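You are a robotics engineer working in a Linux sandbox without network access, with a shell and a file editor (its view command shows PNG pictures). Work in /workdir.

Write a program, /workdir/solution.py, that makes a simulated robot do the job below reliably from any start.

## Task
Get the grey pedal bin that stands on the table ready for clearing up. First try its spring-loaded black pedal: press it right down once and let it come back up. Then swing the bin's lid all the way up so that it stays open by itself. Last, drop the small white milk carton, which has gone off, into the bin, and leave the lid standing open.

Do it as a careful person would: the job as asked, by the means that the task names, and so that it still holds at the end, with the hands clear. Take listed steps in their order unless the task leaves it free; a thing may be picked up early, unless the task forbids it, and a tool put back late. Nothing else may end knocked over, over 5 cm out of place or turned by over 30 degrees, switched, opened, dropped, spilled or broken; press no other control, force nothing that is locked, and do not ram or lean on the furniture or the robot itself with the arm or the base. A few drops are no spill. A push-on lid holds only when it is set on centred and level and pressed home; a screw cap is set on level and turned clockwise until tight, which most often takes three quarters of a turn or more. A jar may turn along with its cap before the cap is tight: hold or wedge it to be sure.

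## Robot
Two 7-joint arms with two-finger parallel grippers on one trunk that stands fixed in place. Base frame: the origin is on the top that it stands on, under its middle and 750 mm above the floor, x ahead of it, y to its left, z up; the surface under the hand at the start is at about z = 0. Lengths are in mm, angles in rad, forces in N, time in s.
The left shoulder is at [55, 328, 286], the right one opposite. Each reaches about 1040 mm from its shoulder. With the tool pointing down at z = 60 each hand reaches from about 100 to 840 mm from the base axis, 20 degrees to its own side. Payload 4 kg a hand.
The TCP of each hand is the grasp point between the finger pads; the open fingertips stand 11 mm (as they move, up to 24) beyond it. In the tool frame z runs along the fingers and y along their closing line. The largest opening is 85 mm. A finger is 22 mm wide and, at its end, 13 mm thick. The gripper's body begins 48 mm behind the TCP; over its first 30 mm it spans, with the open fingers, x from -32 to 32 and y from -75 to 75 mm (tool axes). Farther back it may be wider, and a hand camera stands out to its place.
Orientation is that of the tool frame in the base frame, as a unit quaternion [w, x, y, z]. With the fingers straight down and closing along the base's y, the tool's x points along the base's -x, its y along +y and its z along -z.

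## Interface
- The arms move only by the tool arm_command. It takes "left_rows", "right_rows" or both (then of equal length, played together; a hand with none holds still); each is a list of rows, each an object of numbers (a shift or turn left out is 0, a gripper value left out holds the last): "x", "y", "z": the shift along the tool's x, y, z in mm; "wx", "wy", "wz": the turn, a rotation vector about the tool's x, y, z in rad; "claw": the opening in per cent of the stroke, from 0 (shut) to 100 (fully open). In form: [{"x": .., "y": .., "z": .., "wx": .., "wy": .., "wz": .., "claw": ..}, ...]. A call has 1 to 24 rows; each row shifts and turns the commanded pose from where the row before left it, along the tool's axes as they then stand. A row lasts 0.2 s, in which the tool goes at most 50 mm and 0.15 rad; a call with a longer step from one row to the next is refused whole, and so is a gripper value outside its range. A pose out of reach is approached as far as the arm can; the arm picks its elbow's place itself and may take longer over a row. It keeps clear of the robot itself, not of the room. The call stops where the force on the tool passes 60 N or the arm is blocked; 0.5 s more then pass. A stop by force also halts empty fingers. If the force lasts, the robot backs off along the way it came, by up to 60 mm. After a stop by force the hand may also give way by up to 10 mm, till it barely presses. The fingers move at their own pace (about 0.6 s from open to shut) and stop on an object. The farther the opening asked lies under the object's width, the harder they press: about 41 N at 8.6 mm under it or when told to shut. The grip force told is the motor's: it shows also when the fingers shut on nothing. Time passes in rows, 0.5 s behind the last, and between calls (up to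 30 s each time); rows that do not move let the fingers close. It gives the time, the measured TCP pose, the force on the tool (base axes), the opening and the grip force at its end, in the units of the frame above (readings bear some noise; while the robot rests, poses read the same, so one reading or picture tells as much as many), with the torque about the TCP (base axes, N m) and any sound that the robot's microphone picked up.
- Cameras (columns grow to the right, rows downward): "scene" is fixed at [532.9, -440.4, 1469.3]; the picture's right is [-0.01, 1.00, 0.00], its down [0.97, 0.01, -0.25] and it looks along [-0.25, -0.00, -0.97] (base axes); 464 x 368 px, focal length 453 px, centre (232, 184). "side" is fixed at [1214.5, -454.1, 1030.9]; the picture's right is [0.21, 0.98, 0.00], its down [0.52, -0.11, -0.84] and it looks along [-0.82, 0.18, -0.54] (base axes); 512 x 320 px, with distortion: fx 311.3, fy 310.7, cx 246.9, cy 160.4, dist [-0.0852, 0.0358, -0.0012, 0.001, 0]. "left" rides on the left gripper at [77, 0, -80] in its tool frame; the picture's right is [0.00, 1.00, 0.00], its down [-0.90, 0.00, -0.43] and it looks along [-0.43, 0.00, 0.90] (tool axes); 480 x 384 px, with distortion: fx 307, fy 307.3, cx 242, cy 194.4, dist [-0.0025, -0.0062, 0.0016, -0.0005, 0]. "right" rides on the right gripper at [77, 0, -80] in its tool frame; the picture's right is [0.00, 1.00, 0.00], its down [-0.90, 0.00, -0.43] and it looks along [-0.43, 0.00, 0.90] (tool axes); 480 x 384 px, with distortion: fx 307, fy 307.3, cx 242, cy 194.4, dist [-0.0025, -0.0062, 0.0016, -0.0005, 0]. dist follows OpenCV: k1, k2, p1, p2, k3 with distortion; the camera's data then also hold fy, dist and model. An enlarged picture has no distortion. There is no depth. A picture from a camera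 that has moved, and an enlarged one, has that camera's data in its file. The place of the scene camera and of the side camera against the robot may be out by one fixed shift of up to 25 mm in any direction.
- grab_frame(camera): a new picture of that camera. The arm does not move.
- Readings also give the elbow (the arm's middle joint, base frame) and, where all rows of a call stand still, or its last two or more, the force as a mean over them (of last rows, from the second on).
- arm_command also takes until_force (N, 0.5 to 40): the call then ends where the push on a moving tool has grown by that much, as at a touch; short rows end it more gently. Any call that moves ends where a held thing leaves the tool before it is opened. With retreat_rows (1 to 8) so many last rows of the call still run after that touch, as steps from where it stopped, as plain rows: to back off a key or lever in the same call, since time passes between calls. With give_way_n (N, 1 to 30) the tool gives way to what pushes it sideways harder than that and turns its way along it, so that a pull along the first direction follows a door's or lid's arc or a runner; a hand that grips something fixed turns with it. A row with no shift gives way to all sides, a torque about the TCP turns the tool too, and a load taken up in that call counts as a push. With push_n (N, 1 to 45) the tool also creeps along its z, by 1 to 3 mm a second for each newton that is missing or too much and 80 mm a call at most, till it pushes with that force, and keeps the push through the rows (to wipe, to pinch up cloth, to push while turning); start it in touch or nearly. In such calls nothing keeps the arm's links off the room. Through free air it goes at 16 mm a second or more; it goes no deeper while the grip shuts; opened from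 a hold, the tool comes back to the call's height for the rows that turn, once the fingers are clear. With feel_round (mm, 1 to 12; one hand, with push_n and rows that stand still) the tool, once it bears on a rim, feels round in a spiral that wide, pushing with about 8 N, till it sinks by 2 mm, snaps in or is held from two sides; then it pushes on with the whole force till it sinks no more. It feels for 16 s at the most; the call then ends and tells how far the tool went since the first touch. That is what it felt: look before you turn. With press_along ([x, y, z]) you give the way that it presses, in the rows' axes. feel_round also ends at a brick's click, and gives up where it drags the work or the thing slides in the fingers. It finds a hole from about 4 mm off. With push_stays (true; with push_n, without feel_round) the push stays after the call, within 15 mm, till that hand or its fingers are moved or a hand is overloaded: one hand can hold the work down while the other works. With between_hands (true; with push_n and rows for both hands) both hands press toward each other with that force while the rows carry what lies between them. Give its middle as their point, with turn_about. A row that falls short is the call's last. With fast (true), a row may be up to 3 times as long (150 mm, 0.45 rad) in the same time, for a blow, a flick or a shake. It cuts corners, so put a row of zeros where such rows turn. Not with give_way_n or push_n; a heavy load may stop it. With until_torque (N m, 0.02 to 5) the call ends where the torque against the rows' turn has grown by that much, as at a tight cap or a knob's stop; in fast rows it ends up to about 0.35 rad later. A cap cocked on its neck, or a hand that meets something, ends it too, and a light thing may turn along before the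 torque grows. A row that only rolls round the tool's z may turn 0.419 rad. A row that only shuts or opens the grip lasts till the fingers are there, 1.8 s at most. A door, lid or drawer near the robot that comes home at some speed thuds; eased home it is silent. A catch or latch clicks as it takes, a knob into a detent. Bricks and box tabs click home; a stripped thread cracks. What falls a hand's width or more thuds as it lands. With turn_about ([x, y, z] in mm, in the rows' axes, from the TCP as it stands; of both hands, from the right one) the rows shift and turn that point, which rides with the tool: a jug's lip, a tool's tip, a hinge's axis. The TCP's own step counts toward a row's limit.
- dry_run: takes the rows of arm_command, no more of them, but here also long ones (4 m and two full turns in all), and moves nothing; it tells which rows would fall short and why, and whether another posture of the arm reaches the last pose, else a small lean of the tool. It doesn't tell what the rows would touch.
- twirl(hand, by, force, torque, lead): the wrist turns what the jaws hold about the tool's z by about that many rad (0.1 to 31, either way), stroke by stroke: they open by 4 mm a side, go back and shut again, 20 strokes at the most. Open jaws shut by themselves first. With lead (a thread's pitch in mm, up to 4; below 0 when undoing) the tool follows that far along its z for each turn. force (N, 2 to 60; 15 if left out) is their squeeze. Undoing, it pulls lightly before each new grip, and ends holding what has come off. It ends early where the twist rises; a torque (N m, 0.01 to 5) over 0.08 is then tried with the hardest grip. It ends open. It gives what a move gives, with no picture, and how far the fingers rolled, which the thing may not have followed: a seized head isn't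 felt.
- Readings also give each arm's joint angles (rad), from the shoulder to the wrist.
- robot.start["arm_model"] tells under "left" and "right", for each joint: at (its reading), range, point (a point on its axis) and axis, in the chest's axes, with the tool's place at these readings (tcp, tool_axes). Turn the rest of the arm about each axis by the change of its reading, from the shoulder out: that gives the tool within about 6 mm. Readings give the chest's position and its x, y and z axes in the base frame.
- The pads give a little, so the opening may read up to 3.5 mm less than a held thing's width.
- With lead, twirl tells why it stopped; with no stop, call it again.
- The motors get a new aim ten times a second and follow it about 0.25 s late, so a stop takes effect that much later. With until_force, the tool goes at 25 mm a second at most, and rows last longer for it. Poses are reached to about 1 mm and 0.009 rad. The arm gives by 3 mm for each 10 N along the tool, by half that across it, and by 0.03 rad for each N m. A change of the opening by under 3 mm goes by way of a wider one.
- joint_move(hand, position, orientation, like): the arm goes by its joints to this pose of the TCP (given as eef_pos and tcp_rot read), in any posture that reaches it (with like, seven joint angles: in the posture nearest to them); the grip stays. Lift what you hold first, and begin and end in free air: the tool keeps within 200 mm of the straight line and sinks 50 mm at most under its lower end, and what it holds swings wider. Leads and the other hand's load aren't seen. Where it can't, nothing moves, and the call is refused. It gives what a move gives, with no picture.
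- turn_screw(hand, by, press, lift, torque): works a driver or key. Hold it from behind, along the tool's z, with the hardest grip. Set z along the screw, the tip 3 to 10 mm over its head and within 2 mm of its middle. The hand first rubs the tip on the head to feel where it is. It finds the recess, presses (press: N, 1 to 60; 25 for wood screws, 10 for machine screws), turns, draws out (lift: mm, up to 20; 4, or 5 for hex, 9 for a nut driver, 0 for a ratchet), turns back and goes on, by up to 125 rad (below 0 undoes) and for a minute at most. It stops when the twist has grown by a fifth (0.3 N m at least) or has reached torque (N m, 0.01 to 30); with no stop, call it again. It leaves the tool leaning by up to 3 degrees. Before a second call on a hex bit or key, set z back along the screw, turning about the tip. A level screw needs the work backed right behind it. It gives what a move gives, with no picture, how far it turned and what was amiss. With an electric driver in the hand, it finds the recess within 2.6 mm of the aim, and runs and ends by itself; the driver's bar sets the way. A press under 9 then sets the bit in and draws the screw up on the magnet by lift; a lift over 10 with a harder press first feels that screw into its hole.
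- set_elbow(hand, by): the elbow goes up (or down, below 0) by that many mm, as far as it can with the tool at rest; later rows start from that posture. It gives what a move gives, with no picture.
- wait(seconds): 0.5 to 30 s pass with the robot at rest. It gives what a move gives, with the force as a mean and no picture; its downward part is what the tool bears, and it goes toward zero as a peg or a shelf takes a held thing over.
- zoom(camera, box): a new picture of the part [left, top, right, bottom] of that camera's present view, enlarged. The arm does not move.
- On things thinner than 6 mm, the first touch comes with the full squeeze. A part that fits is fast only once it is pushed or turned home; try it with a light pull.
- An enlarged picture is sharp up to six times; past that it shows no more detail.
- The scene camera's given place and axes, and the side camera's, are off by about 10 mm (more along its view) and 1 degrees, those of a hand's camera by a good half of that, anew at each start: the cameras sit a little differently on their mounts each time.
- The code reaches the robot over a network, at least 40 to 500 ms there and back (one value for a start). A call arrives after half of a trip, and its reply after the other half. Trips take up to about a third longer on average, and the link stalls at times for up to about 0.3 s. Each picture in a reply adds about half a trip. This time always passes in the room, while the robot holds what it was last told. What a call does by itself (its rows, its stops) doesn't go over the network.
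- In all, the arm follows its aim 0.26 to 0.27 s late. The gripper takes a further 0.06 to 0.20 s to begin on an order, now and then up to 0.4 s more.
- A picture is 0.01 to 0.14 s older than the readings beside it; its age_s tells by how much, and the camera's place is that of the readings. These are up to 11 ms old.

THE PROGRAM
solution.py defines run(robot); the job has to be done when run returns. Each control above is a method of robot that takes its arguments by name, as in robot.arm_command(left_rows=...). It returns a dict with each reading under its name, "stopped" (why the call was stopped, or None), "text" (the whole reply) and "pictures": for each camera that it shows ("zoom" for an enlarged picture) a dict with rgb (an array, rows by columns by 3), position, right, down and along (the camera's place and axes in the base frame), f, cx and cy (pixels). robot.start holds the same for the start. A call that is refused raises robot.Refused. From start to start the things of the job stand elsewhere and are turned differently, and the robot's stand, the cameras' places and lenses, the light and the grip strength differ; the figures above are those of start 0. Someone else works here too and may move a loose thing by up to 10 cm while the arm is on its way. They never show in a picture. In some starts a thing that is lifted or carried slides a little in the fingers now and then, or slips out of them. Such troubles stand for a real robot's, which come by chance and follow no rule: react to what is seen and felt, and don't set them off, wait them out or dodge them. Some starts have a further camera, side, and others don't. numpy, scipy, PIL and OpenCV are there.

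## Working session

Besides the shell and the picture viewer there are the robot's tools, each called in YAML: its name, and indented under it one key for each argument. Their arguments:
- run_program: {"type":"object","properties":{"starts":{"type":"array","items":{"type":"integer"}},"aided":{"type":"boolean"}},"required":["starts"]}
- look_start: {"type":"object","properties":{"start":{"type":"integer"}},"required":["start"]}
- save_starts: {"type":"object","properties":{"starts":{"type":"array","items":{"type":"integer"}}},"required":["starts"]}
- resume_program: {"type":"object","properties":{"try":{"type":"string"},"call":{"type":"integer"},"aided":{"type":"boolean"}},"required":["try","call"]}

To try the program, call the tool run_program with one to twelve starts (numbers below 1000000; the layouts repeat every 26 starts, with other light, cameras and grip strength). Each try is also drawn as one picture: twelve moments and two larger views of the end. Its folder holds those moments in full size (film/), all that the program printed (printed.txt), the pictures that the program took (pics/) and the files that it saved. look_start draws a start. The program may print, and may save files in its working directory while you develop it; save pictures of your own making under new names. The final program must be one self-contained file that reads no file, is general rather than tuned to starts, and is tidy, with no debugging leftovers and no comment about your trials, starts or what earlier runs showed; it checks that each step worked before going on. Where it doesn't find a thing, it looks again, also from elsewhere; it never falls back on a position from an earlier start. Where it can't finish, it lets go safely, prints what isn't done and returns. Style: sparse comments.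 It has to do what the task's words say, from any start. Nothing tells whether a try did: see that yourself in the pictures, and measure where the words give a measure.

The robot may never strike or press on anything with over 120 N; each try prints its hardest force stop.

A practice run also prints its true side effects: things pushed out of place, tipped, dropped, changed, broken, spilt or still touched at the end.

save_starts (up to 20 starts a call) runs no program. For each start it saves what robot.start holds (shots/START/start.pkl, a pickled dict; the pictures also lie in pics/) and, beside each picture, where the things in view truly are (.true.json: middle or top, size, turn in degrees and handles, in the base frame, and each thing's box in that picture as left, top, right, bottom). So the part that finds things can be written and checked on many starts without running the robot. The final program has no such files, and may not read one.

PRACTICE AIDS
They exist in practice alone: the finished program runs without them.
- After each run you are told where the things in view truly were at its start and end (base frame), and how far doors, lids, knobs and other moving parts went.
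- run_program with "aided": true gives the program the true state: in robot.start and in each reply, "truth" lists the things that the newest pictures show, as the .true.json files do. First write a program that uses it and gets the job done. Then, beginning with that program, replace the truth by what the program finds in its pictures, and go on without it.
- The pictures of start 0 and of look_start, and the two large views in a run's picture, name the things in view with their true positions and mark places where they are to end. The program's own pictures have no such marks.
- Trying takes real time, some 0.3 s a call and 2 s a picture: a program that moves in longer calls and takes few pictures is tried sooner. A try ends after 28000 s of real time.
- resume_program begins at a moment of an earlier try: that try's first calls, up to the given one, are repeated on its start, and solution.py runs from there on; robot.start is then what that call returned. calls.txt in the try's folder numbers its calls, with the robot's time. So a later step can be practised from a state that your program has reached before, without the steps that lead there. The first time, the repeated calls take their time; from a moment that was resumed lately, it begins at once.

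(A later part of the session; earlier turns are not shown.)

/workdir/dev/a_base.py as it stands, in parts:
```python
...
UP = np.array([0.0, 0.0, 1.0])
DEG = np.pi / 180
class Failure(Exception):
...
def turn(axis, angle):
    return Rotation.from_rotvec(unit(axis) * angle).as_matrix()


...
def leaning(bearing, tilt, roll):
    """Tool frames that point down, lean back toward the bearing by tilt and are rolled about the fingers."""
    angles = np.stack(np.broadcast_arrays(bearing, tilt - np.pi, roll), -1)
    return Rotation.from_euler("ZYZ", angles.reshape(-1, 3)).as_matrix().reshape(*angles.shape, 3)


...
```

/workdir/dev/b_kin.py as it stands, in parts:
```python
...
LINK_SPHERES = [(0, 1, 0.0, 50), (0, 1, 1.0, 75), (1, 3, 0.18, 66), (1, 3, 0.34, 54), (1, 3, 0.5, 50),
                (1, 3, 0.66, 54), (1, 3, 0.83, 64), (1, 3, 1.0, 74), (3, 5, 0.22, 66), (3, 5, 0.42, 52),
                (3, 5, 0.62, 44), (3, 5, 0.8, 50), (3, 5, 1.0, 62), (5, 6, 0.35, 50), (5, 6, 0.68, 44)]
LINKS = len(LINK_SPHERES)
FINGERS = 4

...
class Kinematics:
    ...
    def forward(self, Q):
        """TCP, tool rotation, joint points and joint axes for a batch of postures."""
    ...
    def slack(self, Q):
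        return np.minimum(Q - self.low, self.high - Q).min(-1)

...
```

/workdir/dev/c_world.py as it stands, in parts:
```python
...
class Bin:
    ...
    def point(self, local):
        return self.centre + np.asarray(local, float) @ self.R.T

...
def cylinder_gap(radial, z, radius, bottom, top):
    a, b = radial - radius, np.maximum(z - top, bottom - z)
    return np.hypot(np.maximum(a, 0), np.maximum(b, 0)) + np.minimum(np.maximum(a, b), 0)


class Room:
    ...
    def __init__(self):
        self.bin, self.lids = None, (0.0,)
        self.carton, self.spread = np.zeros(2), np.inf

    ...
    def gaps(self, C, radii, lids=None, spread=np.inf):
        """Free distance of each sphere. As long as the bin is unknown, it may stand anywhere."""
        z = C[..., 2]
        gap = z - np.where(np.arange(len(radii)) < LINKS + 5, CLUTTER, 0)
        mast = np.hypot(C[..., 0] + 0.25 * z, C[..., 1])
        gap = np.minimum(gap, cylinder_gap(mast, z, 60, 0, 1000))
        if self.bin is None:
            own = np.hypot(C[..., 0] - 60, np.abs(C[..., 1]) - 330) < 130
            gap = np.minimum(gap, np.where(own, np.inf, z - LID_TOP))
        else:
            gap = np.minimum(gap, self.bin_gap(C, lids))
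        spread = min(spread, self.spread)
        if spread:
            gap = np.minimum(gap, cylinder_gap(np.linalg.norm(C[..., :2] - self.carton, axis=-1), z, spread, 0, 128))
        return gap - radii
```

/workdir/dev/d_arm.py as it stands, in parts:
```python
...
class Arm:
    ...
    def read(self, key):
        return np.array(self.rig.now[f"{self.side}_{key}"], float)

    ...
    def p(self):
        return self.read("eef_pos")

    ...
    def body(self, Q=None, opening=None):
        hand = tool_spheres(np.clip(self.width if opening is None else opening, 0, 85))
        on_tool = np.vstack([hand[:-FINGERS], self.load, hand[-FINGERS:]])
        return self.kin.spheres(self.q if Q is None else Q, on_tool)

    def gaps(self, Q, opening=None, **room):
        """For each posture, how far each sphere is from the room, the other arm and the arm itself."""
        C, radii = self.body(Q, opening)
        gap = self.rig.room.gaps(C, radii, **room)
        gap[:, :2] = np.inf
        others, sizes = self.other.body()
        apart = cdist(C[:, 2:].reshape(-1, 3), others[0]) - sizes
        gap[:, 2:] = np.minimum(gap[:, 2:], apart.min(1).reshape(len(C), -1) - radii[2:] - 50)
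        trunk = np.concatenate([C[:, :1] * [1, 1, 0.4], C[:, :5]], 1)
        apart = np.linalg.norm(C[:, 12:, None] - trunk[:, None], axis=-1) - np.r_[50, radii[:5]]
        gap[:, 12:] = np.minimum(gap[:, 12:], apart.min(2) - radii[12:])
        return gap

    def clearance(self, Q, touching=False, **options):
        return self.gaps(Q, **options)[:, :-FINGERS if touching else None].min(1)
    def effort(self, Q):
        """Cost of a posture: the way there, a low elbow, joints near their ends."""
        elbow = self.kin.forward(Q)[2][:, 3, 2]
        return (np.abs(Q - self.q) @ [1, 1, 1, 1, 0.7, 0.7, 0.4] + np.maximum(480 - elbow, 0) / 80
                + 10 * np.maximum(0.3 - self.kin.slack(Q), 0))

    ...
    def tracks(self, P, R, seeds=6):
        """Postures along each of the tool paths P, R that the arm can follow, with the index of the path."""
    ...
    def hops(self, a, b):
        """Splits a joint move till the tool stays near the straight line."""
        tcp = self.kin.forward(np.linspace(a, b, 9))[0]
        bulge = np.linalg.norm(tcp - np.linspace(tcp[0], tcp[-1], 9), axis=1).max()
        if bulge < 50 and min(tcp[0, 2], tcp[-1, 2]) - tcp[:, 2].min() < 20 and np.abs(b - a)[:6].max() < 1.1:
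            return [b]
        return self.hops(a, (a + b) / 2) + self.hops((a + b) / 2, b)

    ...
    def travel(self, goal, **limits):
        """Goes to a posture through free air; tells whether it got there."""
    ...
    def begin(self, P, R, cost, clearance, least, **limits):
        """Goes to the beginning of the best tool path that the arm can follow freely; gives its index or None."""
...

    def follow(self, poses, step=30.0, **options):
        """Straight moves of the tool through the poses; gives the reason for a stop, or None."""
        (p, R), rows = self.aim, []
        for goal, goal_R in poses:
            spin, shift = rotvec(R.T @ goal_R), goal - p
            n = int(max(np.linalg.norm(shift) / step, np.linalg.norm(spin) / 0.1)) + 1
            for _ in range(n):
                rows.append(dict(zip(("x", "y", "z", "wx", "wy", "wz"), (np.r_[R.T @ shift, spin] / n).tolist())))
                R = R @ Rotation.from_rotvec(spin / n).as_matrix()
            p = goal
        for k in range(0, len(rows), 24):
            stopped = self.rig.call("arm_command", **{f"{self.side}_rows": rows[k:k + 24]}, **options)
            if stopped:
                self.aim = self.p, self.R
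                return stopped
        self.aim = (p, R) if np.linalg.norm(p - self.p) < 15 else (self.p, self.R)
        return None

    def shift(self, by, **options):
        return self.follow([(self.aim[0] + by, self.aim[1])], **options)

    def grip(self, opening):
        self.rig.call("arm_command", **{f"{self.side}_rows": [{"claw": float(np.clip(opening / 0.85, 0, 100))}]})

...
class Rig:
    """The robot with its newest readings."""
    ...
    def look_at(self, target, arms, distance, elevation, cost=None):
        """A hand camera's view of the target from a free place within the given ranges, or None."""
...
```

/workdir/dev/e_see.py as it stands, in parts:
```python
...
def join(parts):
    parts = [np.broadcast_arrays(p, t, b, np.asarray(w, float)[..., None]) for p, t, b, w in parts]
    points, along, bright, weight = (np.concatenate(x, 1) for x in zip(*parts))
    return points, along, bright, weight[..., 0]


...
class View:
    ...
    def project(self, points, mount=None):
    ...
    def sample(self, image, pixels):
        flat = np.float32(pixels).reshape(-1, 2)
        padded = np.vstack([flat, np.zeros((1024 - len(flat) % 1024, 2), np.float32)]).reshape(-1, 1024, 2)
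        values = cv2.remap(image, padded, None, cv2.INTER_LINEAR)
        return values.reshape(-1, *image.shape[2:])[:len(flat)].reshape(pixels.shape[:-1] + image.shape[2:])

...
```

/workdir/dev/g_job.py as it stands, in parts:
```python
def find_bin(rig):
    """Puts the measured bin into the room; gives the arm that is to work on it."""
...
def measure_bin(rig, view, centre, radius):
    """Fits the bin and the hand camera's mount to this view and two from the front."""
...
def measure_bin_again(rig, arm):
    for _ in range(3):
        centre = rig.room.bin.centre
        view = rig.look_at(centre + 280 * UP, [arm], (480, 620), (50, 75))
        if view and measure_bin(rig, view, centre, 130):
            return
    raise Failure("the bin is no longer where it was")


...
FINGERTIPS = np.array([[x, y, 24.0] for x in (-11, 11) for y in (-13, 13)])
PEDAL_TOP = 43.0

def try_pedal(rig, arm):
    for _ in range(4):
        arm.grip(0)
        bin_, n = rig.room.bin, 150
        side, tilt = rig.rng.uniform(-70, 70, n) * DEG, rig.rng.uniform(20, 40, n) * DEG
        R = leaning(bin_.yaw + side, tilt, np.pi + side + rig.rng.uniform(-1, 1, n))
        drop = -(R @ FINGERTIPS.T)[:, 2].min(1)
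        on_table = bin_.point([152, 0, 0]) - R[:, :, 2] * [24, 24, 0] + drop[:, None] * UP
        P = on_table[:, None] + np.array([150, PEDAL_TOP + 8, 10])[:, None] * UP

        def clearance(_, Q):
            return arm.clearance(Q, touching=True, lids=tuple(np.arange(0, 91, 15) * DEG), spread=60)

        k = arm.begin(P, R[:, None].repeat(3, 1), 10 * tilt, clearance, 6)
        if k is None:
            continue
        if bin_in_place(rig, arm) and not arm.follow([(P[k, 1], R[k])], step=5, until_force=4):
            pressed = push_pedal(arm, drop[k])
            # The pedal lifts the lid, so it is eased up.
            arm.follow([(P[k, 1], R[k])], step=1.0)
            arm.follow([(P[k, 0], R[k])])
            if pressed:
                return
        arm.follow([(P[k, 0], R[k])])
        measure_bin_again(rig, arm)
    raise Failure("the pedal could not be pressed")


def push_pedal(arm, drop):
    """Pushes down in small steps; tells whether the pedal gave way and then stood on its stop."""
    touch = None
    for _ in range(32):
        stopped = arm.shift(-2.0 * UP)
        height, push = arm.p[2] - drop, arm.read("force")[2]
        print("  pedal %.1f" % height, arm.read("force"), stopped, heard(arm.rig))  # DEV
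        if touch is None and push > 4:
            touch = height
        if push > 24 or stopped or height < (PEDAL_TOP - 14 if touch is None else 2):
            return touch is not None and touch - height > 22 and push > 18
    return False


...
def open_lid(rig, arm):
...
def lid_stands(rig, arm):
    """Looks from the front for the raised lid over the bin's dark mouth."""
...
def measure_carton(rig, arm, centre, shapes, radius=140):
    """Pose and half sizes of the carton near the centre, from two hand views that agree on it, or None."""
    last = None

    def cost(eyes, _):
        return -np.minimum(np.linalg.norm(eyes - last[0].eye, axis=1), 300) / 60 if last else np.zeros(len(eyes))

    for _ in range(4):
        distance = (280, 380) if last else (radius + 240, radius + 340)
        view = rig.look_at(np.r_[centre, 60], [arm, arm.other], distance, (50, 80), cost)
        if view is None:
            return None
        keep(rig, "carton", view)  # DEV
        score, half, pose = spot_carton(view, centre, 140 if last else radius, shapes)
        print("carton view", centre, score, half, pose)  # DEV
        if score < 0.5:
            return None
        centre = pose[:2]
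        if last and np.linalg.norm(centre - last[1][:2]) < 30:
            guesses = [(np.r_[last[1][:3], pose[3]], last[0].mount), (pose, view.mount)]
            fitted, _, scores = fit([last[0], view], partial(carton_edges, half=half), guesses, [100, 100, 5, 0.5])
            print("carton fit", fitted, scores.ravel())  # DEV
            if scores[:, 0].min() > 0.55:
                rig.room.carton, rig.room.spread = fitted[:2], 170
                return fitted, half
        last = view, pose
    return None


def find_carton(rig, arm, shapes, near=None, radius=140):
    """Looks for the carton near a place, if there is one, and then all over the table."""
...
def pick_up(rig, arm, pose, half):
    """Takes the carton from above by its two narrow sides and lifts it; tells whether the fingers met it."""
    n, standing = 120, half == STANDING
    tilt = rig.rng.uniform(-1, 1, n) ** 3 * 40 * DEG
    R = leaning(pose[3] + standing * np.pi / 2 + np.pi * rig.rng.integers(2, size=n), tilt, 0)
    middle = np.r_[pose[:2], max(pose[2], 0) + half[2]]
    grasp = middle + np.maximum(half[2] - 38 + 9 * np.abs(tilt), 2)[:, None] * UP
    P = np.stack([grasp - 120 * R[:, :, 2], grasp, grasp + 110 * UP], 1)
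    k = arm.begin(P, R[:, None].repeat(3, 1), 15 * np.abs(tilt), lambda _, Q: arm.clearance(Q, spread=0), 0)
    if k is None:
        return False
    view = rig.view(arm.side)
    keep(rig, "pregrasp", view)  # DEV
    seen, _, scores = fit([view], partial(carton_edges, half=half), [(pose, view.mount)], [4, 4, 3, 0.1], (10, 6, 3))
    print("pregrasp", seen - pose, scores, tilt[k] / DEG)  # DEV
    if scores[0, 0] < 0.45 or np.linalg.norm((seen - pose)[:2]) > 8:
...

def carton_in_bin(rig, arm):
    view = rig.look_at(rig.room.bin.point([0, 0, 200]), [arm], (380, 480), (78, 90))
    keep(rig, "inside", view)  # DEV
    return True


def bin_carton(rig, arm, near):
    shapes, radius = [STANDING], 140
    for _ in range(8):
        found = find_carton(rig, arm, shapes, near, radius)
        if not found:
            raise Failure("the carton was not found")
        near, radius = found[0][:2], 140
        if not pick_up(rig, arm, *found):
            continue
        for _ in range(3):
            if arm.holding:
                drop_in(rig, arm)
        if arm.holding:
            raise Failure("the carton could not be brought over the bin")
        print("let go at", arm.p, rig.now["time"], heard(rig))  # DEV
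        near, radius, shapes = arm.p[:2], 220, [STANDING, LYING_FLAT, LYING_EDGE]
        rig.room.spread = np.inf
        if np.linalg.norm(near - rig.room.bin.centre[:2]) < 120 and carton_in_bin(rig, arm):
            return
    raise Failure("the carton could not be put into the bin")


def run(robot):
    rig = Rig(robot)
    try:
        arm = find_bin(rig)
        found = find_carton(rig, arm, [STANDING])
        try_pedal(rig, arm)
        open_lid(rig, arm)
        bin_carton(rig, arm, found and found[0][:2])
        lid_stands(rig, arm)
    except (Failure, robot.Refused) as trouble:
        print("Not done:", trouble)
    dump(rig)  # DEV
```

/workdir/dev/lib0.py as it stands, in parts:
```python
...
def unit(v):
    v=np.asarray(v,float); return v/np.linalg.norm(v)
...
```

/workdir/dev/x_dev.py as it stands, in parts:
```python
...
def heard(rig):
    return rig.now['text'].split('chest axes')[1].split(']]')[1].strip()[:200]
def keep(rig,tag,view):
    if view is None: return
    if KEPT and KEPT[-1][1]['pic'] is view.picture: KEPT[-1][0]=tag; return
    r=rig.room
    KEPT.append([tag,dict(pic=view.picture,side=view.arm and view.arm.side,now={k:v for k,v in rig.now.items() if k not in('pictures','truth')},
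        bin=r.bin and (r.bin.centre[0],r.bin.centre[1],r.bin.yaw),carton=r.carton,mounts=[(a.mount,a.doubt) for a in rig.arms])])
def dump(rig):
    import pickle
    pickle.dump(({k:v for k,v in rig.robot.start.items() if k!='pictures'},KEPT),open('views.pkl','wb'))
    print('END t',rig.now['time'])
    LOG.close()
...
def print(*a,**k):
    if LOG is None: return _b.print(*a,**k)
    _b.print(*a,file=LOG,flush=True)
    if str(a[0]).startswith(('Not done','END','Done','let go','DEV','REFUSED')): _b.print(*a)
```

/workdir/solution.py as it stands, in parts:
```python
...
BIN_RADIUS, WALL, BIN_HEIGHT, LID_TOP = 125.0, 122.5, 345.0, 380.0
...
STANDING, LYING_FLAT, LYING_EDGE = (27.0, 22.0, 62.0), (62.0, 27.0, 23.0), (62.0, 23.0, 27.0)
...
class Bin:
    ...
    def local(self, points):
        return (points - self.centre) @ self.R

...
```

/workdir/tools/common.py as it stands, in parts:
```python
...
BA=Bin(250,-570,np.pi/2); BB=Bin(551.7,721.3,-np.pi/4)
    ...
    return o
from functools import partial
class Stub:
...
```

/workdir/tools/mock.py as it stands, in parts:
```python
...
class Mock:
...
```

```bash
cd /workdir; cat > tools/t3.py <<'E'
exec(open('tools/common.py').read())
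st,H=pickle.load(open('runs/014_start0/hops.pkl','rb')); st['pictures']={}; rig=Rig(Stub(st)); arm,left=rig.arms[1],rig.arms[0]
def feat(q):
    tcp,R,pts,_=arm.kin.forward(q); s,e,w=pts[0,[1,3,5]]; ax=unit(w-s); up=unit(UP-ax*(UP@ax)); d=e-s; sw=np.arctan2(d@np.cross(ax,up),d@up)/DEG
    return 'sw %4d rise %3d ez %3d wz %3d tcpz %3d'%(sw,np.arcsin(ax[2])/DEG,e[2],w[2],tcp[0,2])
rows=[]
for side,a,want,got,oq,ok in H:
    if side=='left' or (np.abs(got-a).max()<0.01): continue
    rows.append((np.abs(got-want).max(),feat(want),feat(got)[:7],feat(a)[:7]))
for r in sorted(rows)[::-1][:45]: print('%.2f'%r[0],*r[1:],sep=' | ')
E
timeout 100 python3 tools/t3.py
```

```text
1.86 | sw  150 rise  63 ez 449 wz 675 tcpz 539 | sw  -86 | sw   74
1.85 | sw  150 rise  63 ez 449 wz 675 tcpz 539 | sw  -86 | sw   38
1.14 | sw -128 rise  22 ez 299 wz 512 tcpz 489 | sw  -53 | sw  -58
0.98 | sw -138 rise  58 ez 468 wz 724 tcpz 609 | sw  -65 | sw  -67
0.98 | sw -138 rise  58 ez 468 wz 724 tcpz 609 | sw  -65 | sw -134
0.85 | sw -118 rise  47 ez 462 wz 687 tcpz 601 | sw  -69 | sw  -82
0.79 | sw -143 rise  67 ez 501 wz 736 tcpz 599 | sw  -82 | sw  -86
0.76 | sw -117 rise  44 ez 455 wz 681 tcpz 597 | sw  -58 | sw  -89
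0.72 | sw -143 rise  67 ez 501 wz 736 tcpz 599 | sw  -86 | sw  -78
0.67 | sw -143 rise  67 ez 501 wz 736 tcpz 599 | sw  -90 | sw  -94
0.63 | sw -102 rise  37 ez 462 wz 634 tcpz 574 | sw  -60 | sw  -69
0.62 | sw -143 rise  67 ez 501 wz 736 tcpz 599 | sw  -94 | sw -101
0.39 | sw -117 rise  62 ez 533 wz 756 tcpz 600 | sw  -89 | sw  -89
0.32 | sw  -91 rise  47 ez 533 wz 686 tcpz 579 | sw  -67 | sw  -60
0.16 | sw -154 rise  78 ez 557 wz 771 tcpz 987 | sw -153 | sw -172
0.13 | sw -159 rise  79 ez 560 wz 772 tcpz 982 | sw -159 | sw -127
0.12 | sw   32 rise  78 ez 647 wz 759 tcpz 511 | sw   38 | sw   53
0.09 | sw  150 rise  63 ez 449 wz 675 tcpz 539 | sw  157 | sw -143
0.09 | sw -130 rise  79 ez 582 wz 788 tcpz 972 | sw -124 | sw -153
0.09 | sw  150 rise  63 ez 449 wz 675 tcpz 539 | sw  157 | sw  161
0.08 | sw   49 rise  73 ez 645 wz 748 tcpz 524 | sw   53 | sw   56
0.08 | sw -133 rise  80 ez 584 wz 789 tcpz 978 | sw -127 | sw -101
0.08 | sw   69 rise  84 ez 614 wz 762 tcpz 508 | sw   74 | sw    1
0.08 | sw -149 rise  73 ez 521 wz 730 tcpz 578 | sw -143 | sw  -90
0.07 | sw -107 rise  58 ez 541 wz 749 tcpz 539 | sw -101 | sw  -78
0.06 | sw  157 rise  68 ez 479 wz 704 tcpz 589 | sw  161 | sw  169
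0.06 | sw  167 rise  72 ez 507 wz 730 tcpz 712 | sw  169 | sw -179
0.06 | sw  -39 rise  81 ez 654 wz 828 tcpz 625 | sw  -36 | sw  -57
0.05 | sw    0 rise  62 ez 699 wz 747 tcpz 474 | sw    1 | sw  -86
0.05 | sw -104 rise  79 ez 606 wz 802 tcpz 848 | sw -101 | sw -124
0.05 | sw -105 rise  80 ez 607 wz 802 tcpz 857 | sw -101 | sw  -80
0.05 | sw  -98 rise  81 ez 618 wz 819 tcpz 897 | sw  -96 | sw  -37
0.04 | sw  -65 rise  71 ez 640 wz 791 tcpz 948 | sw  -62 | sw  -66
0.04 | sw  -39 rise  81 ez 654 wz 828 tcpz 625 | sw  -37 | sw  -65
0.04 | sw  174 rise  72 ez 502 wz 729 tcpz 734 | sw  176 | sw  157
0.04 | sw   55 rise  59 ez 641 wz 702 tcpz 524 | sw   58 | sw   56
0.04 | sw  -82 rise  79 ez 627 wz 813 tcpz 686 | sw  -80 | sw  -65
0.04 | sw  -59 rise  77 ez 647 wz 813 tcpz 833 | sw  -57 | sw  -62
0.03 | sw   53 rise  52 ez 638 wz 670 tcpz 510 | sw   56 | sw   61
0.03 | sw   59 rise  53 ez 627 wz 685 tcpz 414 | sw   61 | sw   66
0.03 | sw   54 rise  66 ez 643 wz 729 tcpz 529 | sw   56 | sw   58
0.02 | sw  -76 rise  64 ez 618 wz 770 tcpz 496 | sw  -78 | sw  -30
0.02 | sw  -31 rise  60 ez 689 wz 787 tcpz 495 | sw  -30 | sw  -59
0.02 | sw -179 rise  76 ez 534 wz 753 tcpz 871 | sw -179 | sw -159
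0.02 | sw -134 rise  66 ez 524 wz 767 tcpz 877 | sw -134 | sw -125
```

```bash
cd /workdir; python3 - <<'E'
s=open('dev/d_arm.py').read()
s=s.replace('''        return gap

    def clearance''','''        # joint_move does not keep to postures with the elbow under the line from shoulder to wrist.
        upper, line = C[:, ELBOW] - C[:, 1], unit(C[:, WRIST] - C[:, 1])
        gap[:, 0] = 45 + 3 * (upper[:, 2] - (upper * line).sum(1) * line[:, 2])
        return gap

    def clearance''')
s=s.replace("gap[:, 12:] = np.minimum(gap[:, 12:], apart.min(2) - radii[12:])","gap[:, WRIST:] = np.minimum(gap[:, WRIST:], apart.min(2) - radii[WRIST:])").replace("C[:, 12:, None]","C[:, WRIST:, None]")
open('dev/d_arm.py','w').write(s)
s=open('dev/b_kin.py').read()
s=s.replace("LINKS = len(LINK_SPHERES)\nFINGERS = 4","ELBOW, WRIST, LINKS, FINGERS = 7, 12, len(LINK_SPHERES), 4")
open('dev/b_kin.py','w').write(s)
E
cat > tools/t4.py <<'E'
exec(open('tools/common.py').read()); exec(open('dev/g_job.py').read())
st=pickle.load(open('shots/22/start.pkl','rb')); rig=Rig(Stub(st)); arm=rig.arms[1]; bin_=rig.room.bin=BA; rig.now=dict(rig.now); rig.now['right_gripper_width']=0; rng=rig.rng
n=1500; t=time.time()
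side, tilt = rng.uniform(-90, 90, n) * DEG, rng.uniform(12, 50, n) * DEG; roll=rng.uniform(-np.pi, np.pi, n); y=rng.uniform(-20,20,n)
R = leaning(bin_.yaw + side, tilt, np.pi + side + roll)
drop = -(R @ FINGERTIPS.T)[:, 2].min(1)
on_table = bin_.point(np.column_stack([0*y+152, y, 0*y])) - R[:, :, 2] * [24, 24, 0] + drop[:, None] * UP
P = on_table[:, None] + np.array([150, PEDAL_TOP + 8, 10])[:, None] * UP
track,i=arm.tracks(P,R[:,None].repeat(3,1)); _b.print(len(i),time.time()-t)
for c,sp in (((600,0),45),((342,-303),60),((342,-303),45),((300,-290),45),((250,-280),45),((250,-320),45)):
    rig.room.carton=np.array(c,float); rig.room.spread=170
    G=np.min([arm.gaps(track[:,k],lids=tuple(np.arange(0, 91, 15) * DEG),spread=sp)[:,:-4] for k in range(3)],0); f=G.min(1); o=np.argsort(-f)
    _b.print(c,sp,(f>6).sum(),(f>15).sum())
    for k in o[:4]: _b.print('    %.0f'%f[k],'sphere',G[k].argmin(),'side %.0f tilt %.0f roll %.0f y %.0f slack %.2f'%(side[i[k]]/DEG,tilt[i[k]]/DEG,roll[i[k]]/DEG,y[i[k]],arm.kin.slack(track[k]).min()))
E
timeout 200 python3 tools/t4.py
```

```text
1685 2.329606294631958
(600, 0) 45 172 46
    22 sphere 19 side -34 tilt 32 roll -23 y -3 slack 0.15
    22 sphere 19 side -34 tilt 32 roll -23 y -3 slack 0.16
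    22 sphere 19 side -34 tilt 32 roll -23 y -3 slack 0.15
    20 sphere 17 side -23 tilt 40 roll -51 y 15 slack 0.10
(342, -303) 60 0 0
    -3 sphere 20 side -84 tilt 46 roll 150 y -17 slack 0.33
    -5 sphere 15 side -63 tilt 18 roll -22 y 15 slack 0.10
    -6 sphere 18 side -64 tilt 25 roll -17 y 19 slack 0.15
    -9 sphere 21 side -54 tilt 16 roll -33 y -17 slack 0.12
(342, -303) 45 0 0
    5 sphere 21 side -64 tilt 25 roll -17 y 19 slack 0.15
    1 sphere 21 side -45 tilt 20 roll -32 y -3 slack 0.12
    1 sphere 15 side -53 tilt 30 roll -29 y 16 slack 0.19
    -3 sphere 20 side -84 tilt 46 roll 150 y -17 slack 0.33
(300, -290) 45 0 0
    -2 sphere 19 side -57 tilt 28 roll 43 y -19 slack 0.30
    -2 sphere 19 side -57 tilt 28 roll 43 y -19 slack 0.29
    -3 sphere 19 side -90 tilt 44 roll 15 y -11 slack 0.50
    -3 sphere 16 side -57 tilt 37 roll 146 y -2 slack 0.36
(250, -280) 45 26 1
    16 sphere 19 side -71 tilt 34 roll 12 y -14 slack 0.43
    14 sphere 17 side -77 tilt 46 roll 1 y -12 slack 0.58
    14 sphere 17 side -77 tilt 46 roll 1 y -12 slack 0.55
    13 sphere 17 side -41 tilt 47 roll 143 y -19 slack 0.20
(250, -320) 45 6 0
    11 sphere 19 side -77 tilt 46 roll 1 y -12 slack 0.55
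    11 sphere 19 side -77 tilt 46 roll 1 y -12 slack 0.58
    9 sphere 17 side -90 tilt 44 roll 15 y -11 slack 0.50
    8 sphere 21 side -83 tilt 39 roll 18 y -0 slack 0.46
```

```bash
cd /workdir; python3 - <<'E'
s=open('dev/d_arm.py').read()
s=s.replace('''    def follow(self''','''    def make_way(self, points):
        """Draws the arm in, away from the points."""
        Q = np.clip(self.q + self.rig.rng.normal(0, 0.9, (1500, 7)), self.kin.low + 0.3, self.kin.high - 0.3)
        Q = Q[self.clearance(Q) > 45]
        C = self.body(Q)[0][:, ELBOW - 2:]
        apart = np.linalg.norm(C[:, :, None] - points, axis=-1).min((1, 2))
        sticks_out = np.maximum(np.linalg.norm((C - self.kin.shoulder)[..., :2], axis=-1).max(1) - 450, 0)
        best = np.argsort(self.effort(Q) + (sticks_out - np.minimum(apart, 420)) / 20)[:4]
        return any(self.travel(Q[k]) for k in best)

    def follow(self''')
open('dev/d_arm.py','w').write(s)

s=open('dev/g_job.py').read()
a=s.index('def try_pedal'); b=s.index('def push_pedal')
s=s[:a]+'''def try_pedal(rig, arm):
    if any(press_pedal(rig, arm) for _ in range(2)):
        return
    work = rig.room.bin.point([[0, 0, 350], [0, 0, 600], [150, 0, 100], [350, 0, 300], [300, 0, 550]])
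    arm.make_way(work)
    pressed = measure_bin_again(rig, arm.other) and any(press_pedal(rig, arm.other) for _ in range(2))
    arm.other.make_way(np.vstack([work, np.r_[rig.room.carton, 300], arm.kin.shoulder]))
    if not (pressed or any(press_pedal(rig, arm) for _ in range(3))):
        raise Failure("the pedal could not be pressed")


def press_pedal(rig, arm):
    """One try with the shut fingertips; tells whether the pedal went right down."""
    arm.grip(0)
    bin_, rng, n = rig.room.bin, rig.rng, 400
    side, tilt, offset = rng.uniform(-80, 80, n) * DEG, rng.uniform(20, 45, n) * DEG, rng.uniform(-12, 12, n)
    R = leaning(bin_.yaw + side, tilt, np.pi + side + rng.uniform(-1, 1, n))
    drop = -(R @ FINGERTIPS.T)[:, 2].min(1)
    on_table = bin_.point(np.column_stack([np.full(n, 152), offset, drop])) - R[:, :, 2] * [24, 24, 0]
    P = on_table[:, None] + np.array([150, PEDAL_TOP + 8, 10])[:, None] * UP

    def clearance(_, Q):
        # The pedal lifts the lid.
        return arm.clearance(Q, touching=True, lids=tuple(np.arange(0, 91, 15) * DEG), spread=48)

    k = arm.begin(P, R[:, None].repeat(3, 1), 10 * tilt, clearance, 9)
    if k is None:
        return False
    above, near = (P[k, 0], R[k]), (P[k, 1], R[k])
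    pressed = False
    if bin_in_place(rig, arm) and not arm.follow([near], step=5, until_force=4):
        pressed = push_pedal(arm, drop[k])
        arm.follow([near], step=1.0)
        print("eased", heard(rig))  # DEV
    arm.follow([above])
    if not pressed:
        measure_bin_again(rig, arm)
    return pressed


'''+s[b:]
s=s.replace('''        if view and measure_bin(rig, view, centre, 130):
            return
    raise Failure("the bin is no longer where it was")
''','''        if view and measure_bin(rig, view, centre, 130):
            return True
    return False
''')
s=s.replace("    grasp = middle + np.maximum(half[2] - 38 + 9 * np.abs(tilt), 2)[:, None] * UP\n","    # Any deeper, and the links behind the pads would meet the carton first.\n    grasp = middle + np.maximum(half[2] - 25 + 17 * np.abs(tilt), 2)[:, None] * UP\n")
a=s.index('def carton_in_bin'); b=s.index('def bin_carton')
s=s[:a]+'''def carton_in_bin(rig, arm):
    """Looks from above for a light patch of the carton's size on the bin's dark floor."""
    bin_ = rig.room.bin
    x, y = np.meshgrid(*[np.arange(-108, 109, 4)] * 2)
    floor = bin_.point(np.dstack([x, y, np.full(x.shape, 65)]))
    for _ in range(3):
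        view = rig.look_at(bin_.point([0, 0, 200]), [arm], (380, 480), (72, 90),
                           lambda eyes, _: np.linalg.norm(bin_.local(eyes)[:, :2], axis=1) / 25)
        if view is None:
            continue
        keep(rig, "inside", view)  # DEV
        at_rim = bin_.local(floor + (view.eye - floor) * (BIN_HEIGHT - 65) / (view.eye[2] - 65))
        pixels = view.project(floor)
        seen = (np.hypot(x, y) < 108) & (np.hypot(at_rim[..., 0], at_rim[..., 1]) < 112)
        seen &= view.sample(view.open, pixels) > 0
        if seen.sum() < 800:
            continue
        light = view.sample(cv2.GaussianBlur(view.light, (0, 0), 1.0), pixels)
        patch = np.uint8(seen & (light > np.percentile(light[seen], 35) + 0.4))
        area = 16 * cv2.morphologyEx(patch, cv2.MORPH_OPEN, cv2.getStructuringElement(cv2.MORPH_ELLIPSE, (7, 7))).sum()
        print("inside", seen.sum(), np.percentile(light[seen], [10, 35, 90, 97]), area)  # DEV
        if area > 1500:
            return True
    return False


def let_go(arm):
    """Sets a held carton down where it was taken, and backs off from whatever the hand is near."""
    if arm.holding:
        arm.travel(arm.picked_at, lean=60 * DEG)
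        arm.shift((25 - arm.p[2]) * UP, step=5, until_force=4)
    elif arm.clearance(arm.q)[0] > 15:
        return
    if arm.holding:
        arm.grip(85)
    arm.shift(-100 * arm.R[:, 2], step=5, until_force=8)


'''+s[b:]
a=s.index('def run(')
s=s[:a]+'''def run(robot):
    rig = Rig(robot)
    left = ["try the pedal", "open the lid", "drop the carton into the bin", "leave the lid standing open"]
    try:
        arm = find_bin(rig)
        found = find_carton(rig, arm, [STANDING])
        try_pedal(rig, arm)
        left.pop(0)
        open_lid(rig, arm)
        left.pop(0)
        bin_carton(rig, arm, found and found[0][:2])
        left.pop(0)
        if not lid_stands(rig, arm):
            open_lid(rig, arm)
        print("Done: the pedal was tried, the carton is in the bin and the lid stands open.")
    except (Failure, robot.Refused) as trouble:
        print(f"Not done: {', '.join(left)} ({trouble}).")
        for arm in rig.arms:
            with suppress(robot.Refused):
                let_go(arm)
    dump(rig)  # DEV
'''
open('dev/g_job.py','w').write(s)
s=open('dev/a_base.py').read()
s=s.replace("from functools import partial","from contextlib import suppress\nfrom functools import partial")
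open('dev/a_base.py','w').write(s)
E
tools/build.sh e_see.py f_find.py x_dev.py g_job.py; python3 -c "import ast;ast.parse(open('solution.py').read())"
cat > tools/t4.py <<'E'
exec(open('tools/common.py').read()); exec(open('dev/g_job.py').read())
sys.path.insert(0,'tools'); from mock import Mock
print=_b.print
m=Mock(globals(),22); rig=Rig(m); arm=rig.arms[1]; rig.room.bin=BA; rig.room.carton=np.array([342.,-303]); rig.room.spread=170
bin_in_place=lambda *a:True; push_pedal=lambda *a:True; measure_bin_again=lambda *a:True; heard=lambda r:''
t=time.time(); try_pedal(rig,arm); print(time.time()-t,m.calls)
for a in rig.arms: print(a.side,a.q,a.p,a.kin.forward(a.q)[2][0,3])
E
timeout 200 python3 tools/t4.py
```

```text
Traceback (most recent call last):
  File "/workdir/tools/t4.py", line 6, in <module>
    t=time.time(); try_pedal(rig,arm); print(time.time()-t,m.calls)
                   ~~~~~~~~~^^^^^^^^^
  File "<string>", line 95, in try_pedal
Failure: the pedal could not be pressed
```

```bash
cd /workdir; cat > tools/t4.py <<'E'
exec(open('tools/common.py').read()); exec(open('dev/g_job.py').read())
sys.path.insert(0,'tools'); from mock import Mock
print=_b.print
m=Mock(globals(),22); rig=Rig(m); arm=rig.arms[1]; bin_=rig.room.bin=BA; rig.room.carton=np.array([342.,-303]); rig.room.spread=170
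work = rig.room.bin.point([[0, 0, 350], [0, 0, 600], [150, 0, 100], [350, 0, 300], [300, 0, 550]])
print(arm.make_way(work))
for a in rig.arms: print(a.side,a.q,a.p,a.kin.forward(a.q)[2][0,3])
arm=arm.other; arm.grip(0); rng=rig.rng
n=1500; t=time.time()
side, tilt = rng.uniform(-90, 90, n) * DEG, rng.uniform(12, 60, n) * DEG; roll=rng.uniform(-np.pi, np.pi, n); y=rng.uniform(-12,12,n)
R = leaning(bin_.yaw + side, tilt, np.pi + side + roll)
drop = -(R @ FINGERTIPS.T)[:, 2].min(1)
on_table = bin_.point(np.column_stack([0*y+152, y, 0*y])) - R[:, :, 2] * [24, 24, 0] + drop[:, None] * UP
P = on_table[:, None] + np.array([150, PEDAL_TOP + 8, 10])[:, None] * UP
track,i=arm.tracks(P,R[:,None].repeat(3,1)); _b.print(len(i),time.time()-t)
for c,sp in (((600,0),45),((342,-303),48)):
    rig.room.carton=np.array(c,float); rig.room.spread=170
    G=np.min([arm.gaps(track[:,k],lids=tuple(np.arange(0, 91, 15) * DEG),spread=sp)[:,:-4] for k in range(3)],0); f=G.min(1); o=np.argsort(-f)
    _b.print(c,sp,(f>6).sum(),(f>15).sum())
    for k in o[:4]: _b.print('    %.0f'%f[k],'sphere',G[k].argmin(),'side %.0f tilt %.0f roll %.0f y %.0f slack %.2f'%(side[i[k]]/DEG,tilt[i[k]]/DEG,roll[i[k]]/DEG,y[i[k]],arm.kin.slack(track[k]).min()),G[k].round())
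E
timeout 200 python3 tools/t4.py
```

```text
True
left [-1.86 -0.26 -1.45  1.57 -0.26  1.6  -2.74] [373.4 335.5 390.2] [ 82.02 217.99 690.9 ]
right [ 0.52 -1.03  1.83  1.93  1.04  1.1   2.33] [ -18.2 -741.    84.4] [-244.07 -518.12  507.92]
3482 2.745271921157837
(600, 0) 45 278 78
    22 sphere 23 side -38 tilt 26 roll -12 y 11 slack 0.42 [214.  inf 197. 201. 204. 213. 230. 231. 187. 161. 135. 108.  68.  62.  37.  24.  29.  24.  46.  27.  44.  22.  32.  22.]
    22 sphere 23 side -38 tilt 26 roll -12 y 11 slack 0.36 [257.  inf 171. 141. 116. 100.  99. 104.  75.  68.  71.  73.  68.  62.  37.  24.  29.  24.  46.  27.  44.  22.  32.  22.]
    22 sphere 23 side -38 tilt 26 roll -12 y 11 slack 0.37 [206.  inf 167. 133. 103.  82.  77.  83.  56.  53.  60.  68.  68.  62.  37.  24.  29.  24.  46.  27.  44.  22.  32.  22.]
    22 sphere 23 side -38 tilt 26 roll -12 y 11 slack 0.38 [173.  inf 165. 130.  97.  73.  67.  72.  47.  45.  55.  66.  68.  62.  37.  24.  29.  24.  46.  27.  44.  22.  32.  22.]
(342, -303) 48 5 0
    7 sphere 15 side -34 tilt 19 roll -15 y 11 slack 0.17 [ 60.  inf 162. 122.  83.  54.  44.  52.  22.  16.  24.  35.  36.  33.  16.   7.  18.  17.  14.  21.  15.  17.  28.  16.]
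    7 sphere 15 side -34 tilt 19 roll -15 y 11 slack 0.16 [183.  inf 168. 136. 108.  88.  84.  92.  58.  46.  44.  45.  36.  33.  16.   7.  18.  17.  14.  21.  15.  17.  28.  16.]
    7 sphere 15 side -34 tilt 19 roll -15 y 11 slack 0.18 [123.  inf 164. 127.  92.  66.  59.  67.  35.  27.  31.  38.  36.  33.  16.   7.  18.  17.  14.  21.  15.  17.  28.  16.]
    7 sphere 15 side -34 tilt 19 roll -15 y 11 slack 0.34 [232.  inf 182. 158. 138. 127. 128. 130.  92.  74.  64.  55.  35.  33.  16.   7.  18.  17.  14.  21.  15.  17.  28.  16.]
```

```bash
cd /workdir; python3 - <<'E'
s=open('dev/c_world.py').read()
s=s.replace("self.carton, self.spread = np.zeros(2), np.inf","self.carton, self.spread = np.zeros(4), np.inf")
s=s.replace('''            gap = np.minimum(gap, cylinder_gap(np.linalg.norm(C[..., :2] - self.carton, axis=-1), z, spread, 0, 128))
''','''            beside = np.maximum(np.abs((C - self.carton[:3]) @ turn(UP, self.carton[3]))[..., :2] - 29, 0)
            gap = np.minimum(gap, cylinder_gap(np.linalg.norm(beside, axis=-1), z, spread, 0, 128))
''')
open('dev/c_world.py','w').write(s)
s=open('dev/g_job.py').read()
s=s.replace("rig.room.carton, rig.room.spread = fitted[:2], 170","rig.room.carton, rig.room.spread = fitted, 120").replace("spread=48)","spread=2)").replace("np.r_[rig.room.carton, 300]","rig.room.carton[:3] + 300 * UP")
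open('dev/g_job.py','w').write(s)
s=open('dev/d_arm.py').read()
s=s.replace("others, sizes = self.other.body()\n        apart = cdist(C[:, 2:].reshape(-1, 3), others[0]) - sizes\n","others, sizes = self.other.body()\n        apart = cdist(C[:, 2:].reshape(-1, 3), others[0]) - sizes\n").replace("- radii[2:] - 50)","- radii[2:] - 25)")
s=s.replace("Q = Q[self.clearance(Q) > 45]\n","Q = Q[(self.clearance(Q) > 45) & (self.kin.forward(Q)[0][:, 2] > 350)]\n")
open('dev/d_arm.py','w').write(s)
E
cat > tools/t4.py <<'E'
exec(open('tools/common.py').read()); exec(open('dev/g_job.py').read())
sys.path.insert(0,'tools'); from mock import Mock
print=_b.print
m=Mock(globals(),22); rig=Rig(m); bin_=rig.room.bin=BA; rig.room.carton=np.array([342.,-303,0,0.85]); rig.room.spread=120
work = rig.room.bin.point([[0, 0, 350], [0, 0, 600], [150, 0, 100], [350, 0, 300], [300, 0, 550]])
for arm in rig.arms[::-1]:
  arm.grip(0); rng=rig.rng
  n=2500; t=time.time()
  side, tilt = rng.uniform(-90, 90, n) * DEG, rng.uniform(15, 50, n) * DEG; roll=rng.uniform(-1.6, 1.6, n); y=rng.uniform(-12,12,n)
  R = leaning(bin_.yaw + side, tilt, np.pi + side + roll)
  drop = -(R @ FINGERTIPS.T)[:, 2].min(1)
  on_table = bin_.point(np.column_stack([0*y+152, y, 0*y])) - R[:, :, 2] * [24, 24, 0] + drop[:, None] * UP
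  P = on_table[:, None] + np.array([150, PEDAL_TOP + 8, 10])[:, None] * UP
  track,i=arm.tracks(P,R[:,None].repeat(3,1)); _b.print(arm.side,len(i),time.time()-t)
  for c in ((600,0,0,0),(342,-303,0,0.85),(342,-303,0,0),(310,-310,0,0.5),(250,-290,0,0.5)):
    rig.room.carton=np.array(c,float)
    G=np.min([arm.gaps(track[:,k],lids=tuple(np.arange(0, 91, 15) * DEG),spread=2)[:,:-4] for k in range(3)],0); f=G.min(1); o=np.argsort(-f)
    _b.print(c,len(set(i[f>5])),len(set(i[f>9])),len(set(i[f>15])))
    for k in o[[0,3,6]]: _b.print('    %.0f'%f[k],'sphere',G[k].argmin(),'side %.0f tilt %.0f roll %.0f y %.0f slack %.2f'%(side[i[k]]/DEG,tilt[i[k]]/DEG,roll[i[k]]/DEG,y[i[k]],arm.kin.slack(track[k]).min()))
  print(arm.make_way(work),arm.p,arm.kin.forward(arm.q)[2][0,3])
E
timeout 200 python3 tools/t4.py
```

```text
right 4119 3.5602915287017822
(600, 0, 0, 0) 236 165 73
    23 sphere 19 side -37 tilt 25 roll -1 y -7 slack 0.11
    23 sphere 19 side -37 tilt 25 roll -1 y -7 slack 0.10
    22 sphere 23 side -41 tilt 35 roll -26 y 2 slack 0.24
(342, -303, 0, 0.85) 4 1 0
    10 sphere 21 side -48 tilt 23 roll -21 y 11 slack 0.10
    7 sphere 20 side -36 tilt 28 roll -40 y 1 slack 0.11
    4 sphere 18 side -35 tilt 23 roll -24 y -8 slack 0.12
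(342, -303, 0, 0) 3 1 0
    10 sphere 21 side -48 tilt 23 roll -21 y 11 slack 0.10
    4 sphere 5 side -46 tilt 24 roll -9 y 10 slack 0.13
    1 sphere 21 side -60 tilt 22 roll -21 y -3 slack 0.18
(310, -310, 0, 0.5) 0 0 0
    -3 sphere 19 side -89 tilt 44 roll 34 y -2 slack 0.54
    -4 sphere 22 side -88 tilt 43 roll 38 y 8 slack 0.55
    -6 sphere 20 side -67 tilt 28 roll 60 y -6 slack 0.32
(250, -290, 0, 0.5) 30 10 0
    13 sphere 17 side -81 tilt 37 roll 21 y -9 slack 0.48
    12 sphere 19 side -80 tilt 42 roll 6 y -1 slack 0.53
    10 sphere 22 side -73 tilt 28 roll 28 y -11 slack 0.33
True [-109.5 -544.6 1032.4] [-121.35 -458.28  643.17]
left 6812 3.26456618309021
(600, 0, 0, 0) 327 246 116
    23 sphere 15 side -33 tilt 25 roll -5 y 4 slack 0.23
    23 sphere 15 side -33 tilt 25 roll -5 y 4 slack 0.29
    22 sphere 19 side -42 tilt 38 roll -28 y -8 slack 0.26
(342, -303, 0, 0.85) 57 34 7
    19 sphere 23 side 6 tilt 23 roll -20 y -9 slack 0.26
    18 sphere 20 side -15 tilt 26 roll -25 y 5 slack 0.28
    18 sphere 20 side -15 tilt 26 roll -25 y 5 slack 0.44
(342, -303, 0, 0) 53 27 7
    20 sphere 19 side -6 tilt 22 roll 3 y 5 slack 0.68
    20 sphere 19 side -6 tilt 22 roll 3 y 5 slack 0.70
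    18 sphere 20 side -19 tilt 22 roll -11 y 4 slack 0.15
(310, -310, 0, 0.5) 0 0 0
    2 sphere 19 side -19 tilt 16 roll -17 y 0 slack 0.36
    2 sphere 20 side -6 tilt 17 roll -21 y 11 slack 0.16
    2 sphere 20 side -6 tilt 17 roll -21 y 11 slack 0.58
(250, -290, 0, 0.5) 1 0 0
    5 sphere 19 side -38 tilt 21 roll 38 y -1 slack 0.14
    5 sphere 19 side -38 tilt 21 roll 38 y -1 slack 0.25
    4 sphere 21 side -47 tilt 28 roll 40 y -3 slack 0.23
True [352.1 394.5 404.6] [143.22 166.87 664.73]
```

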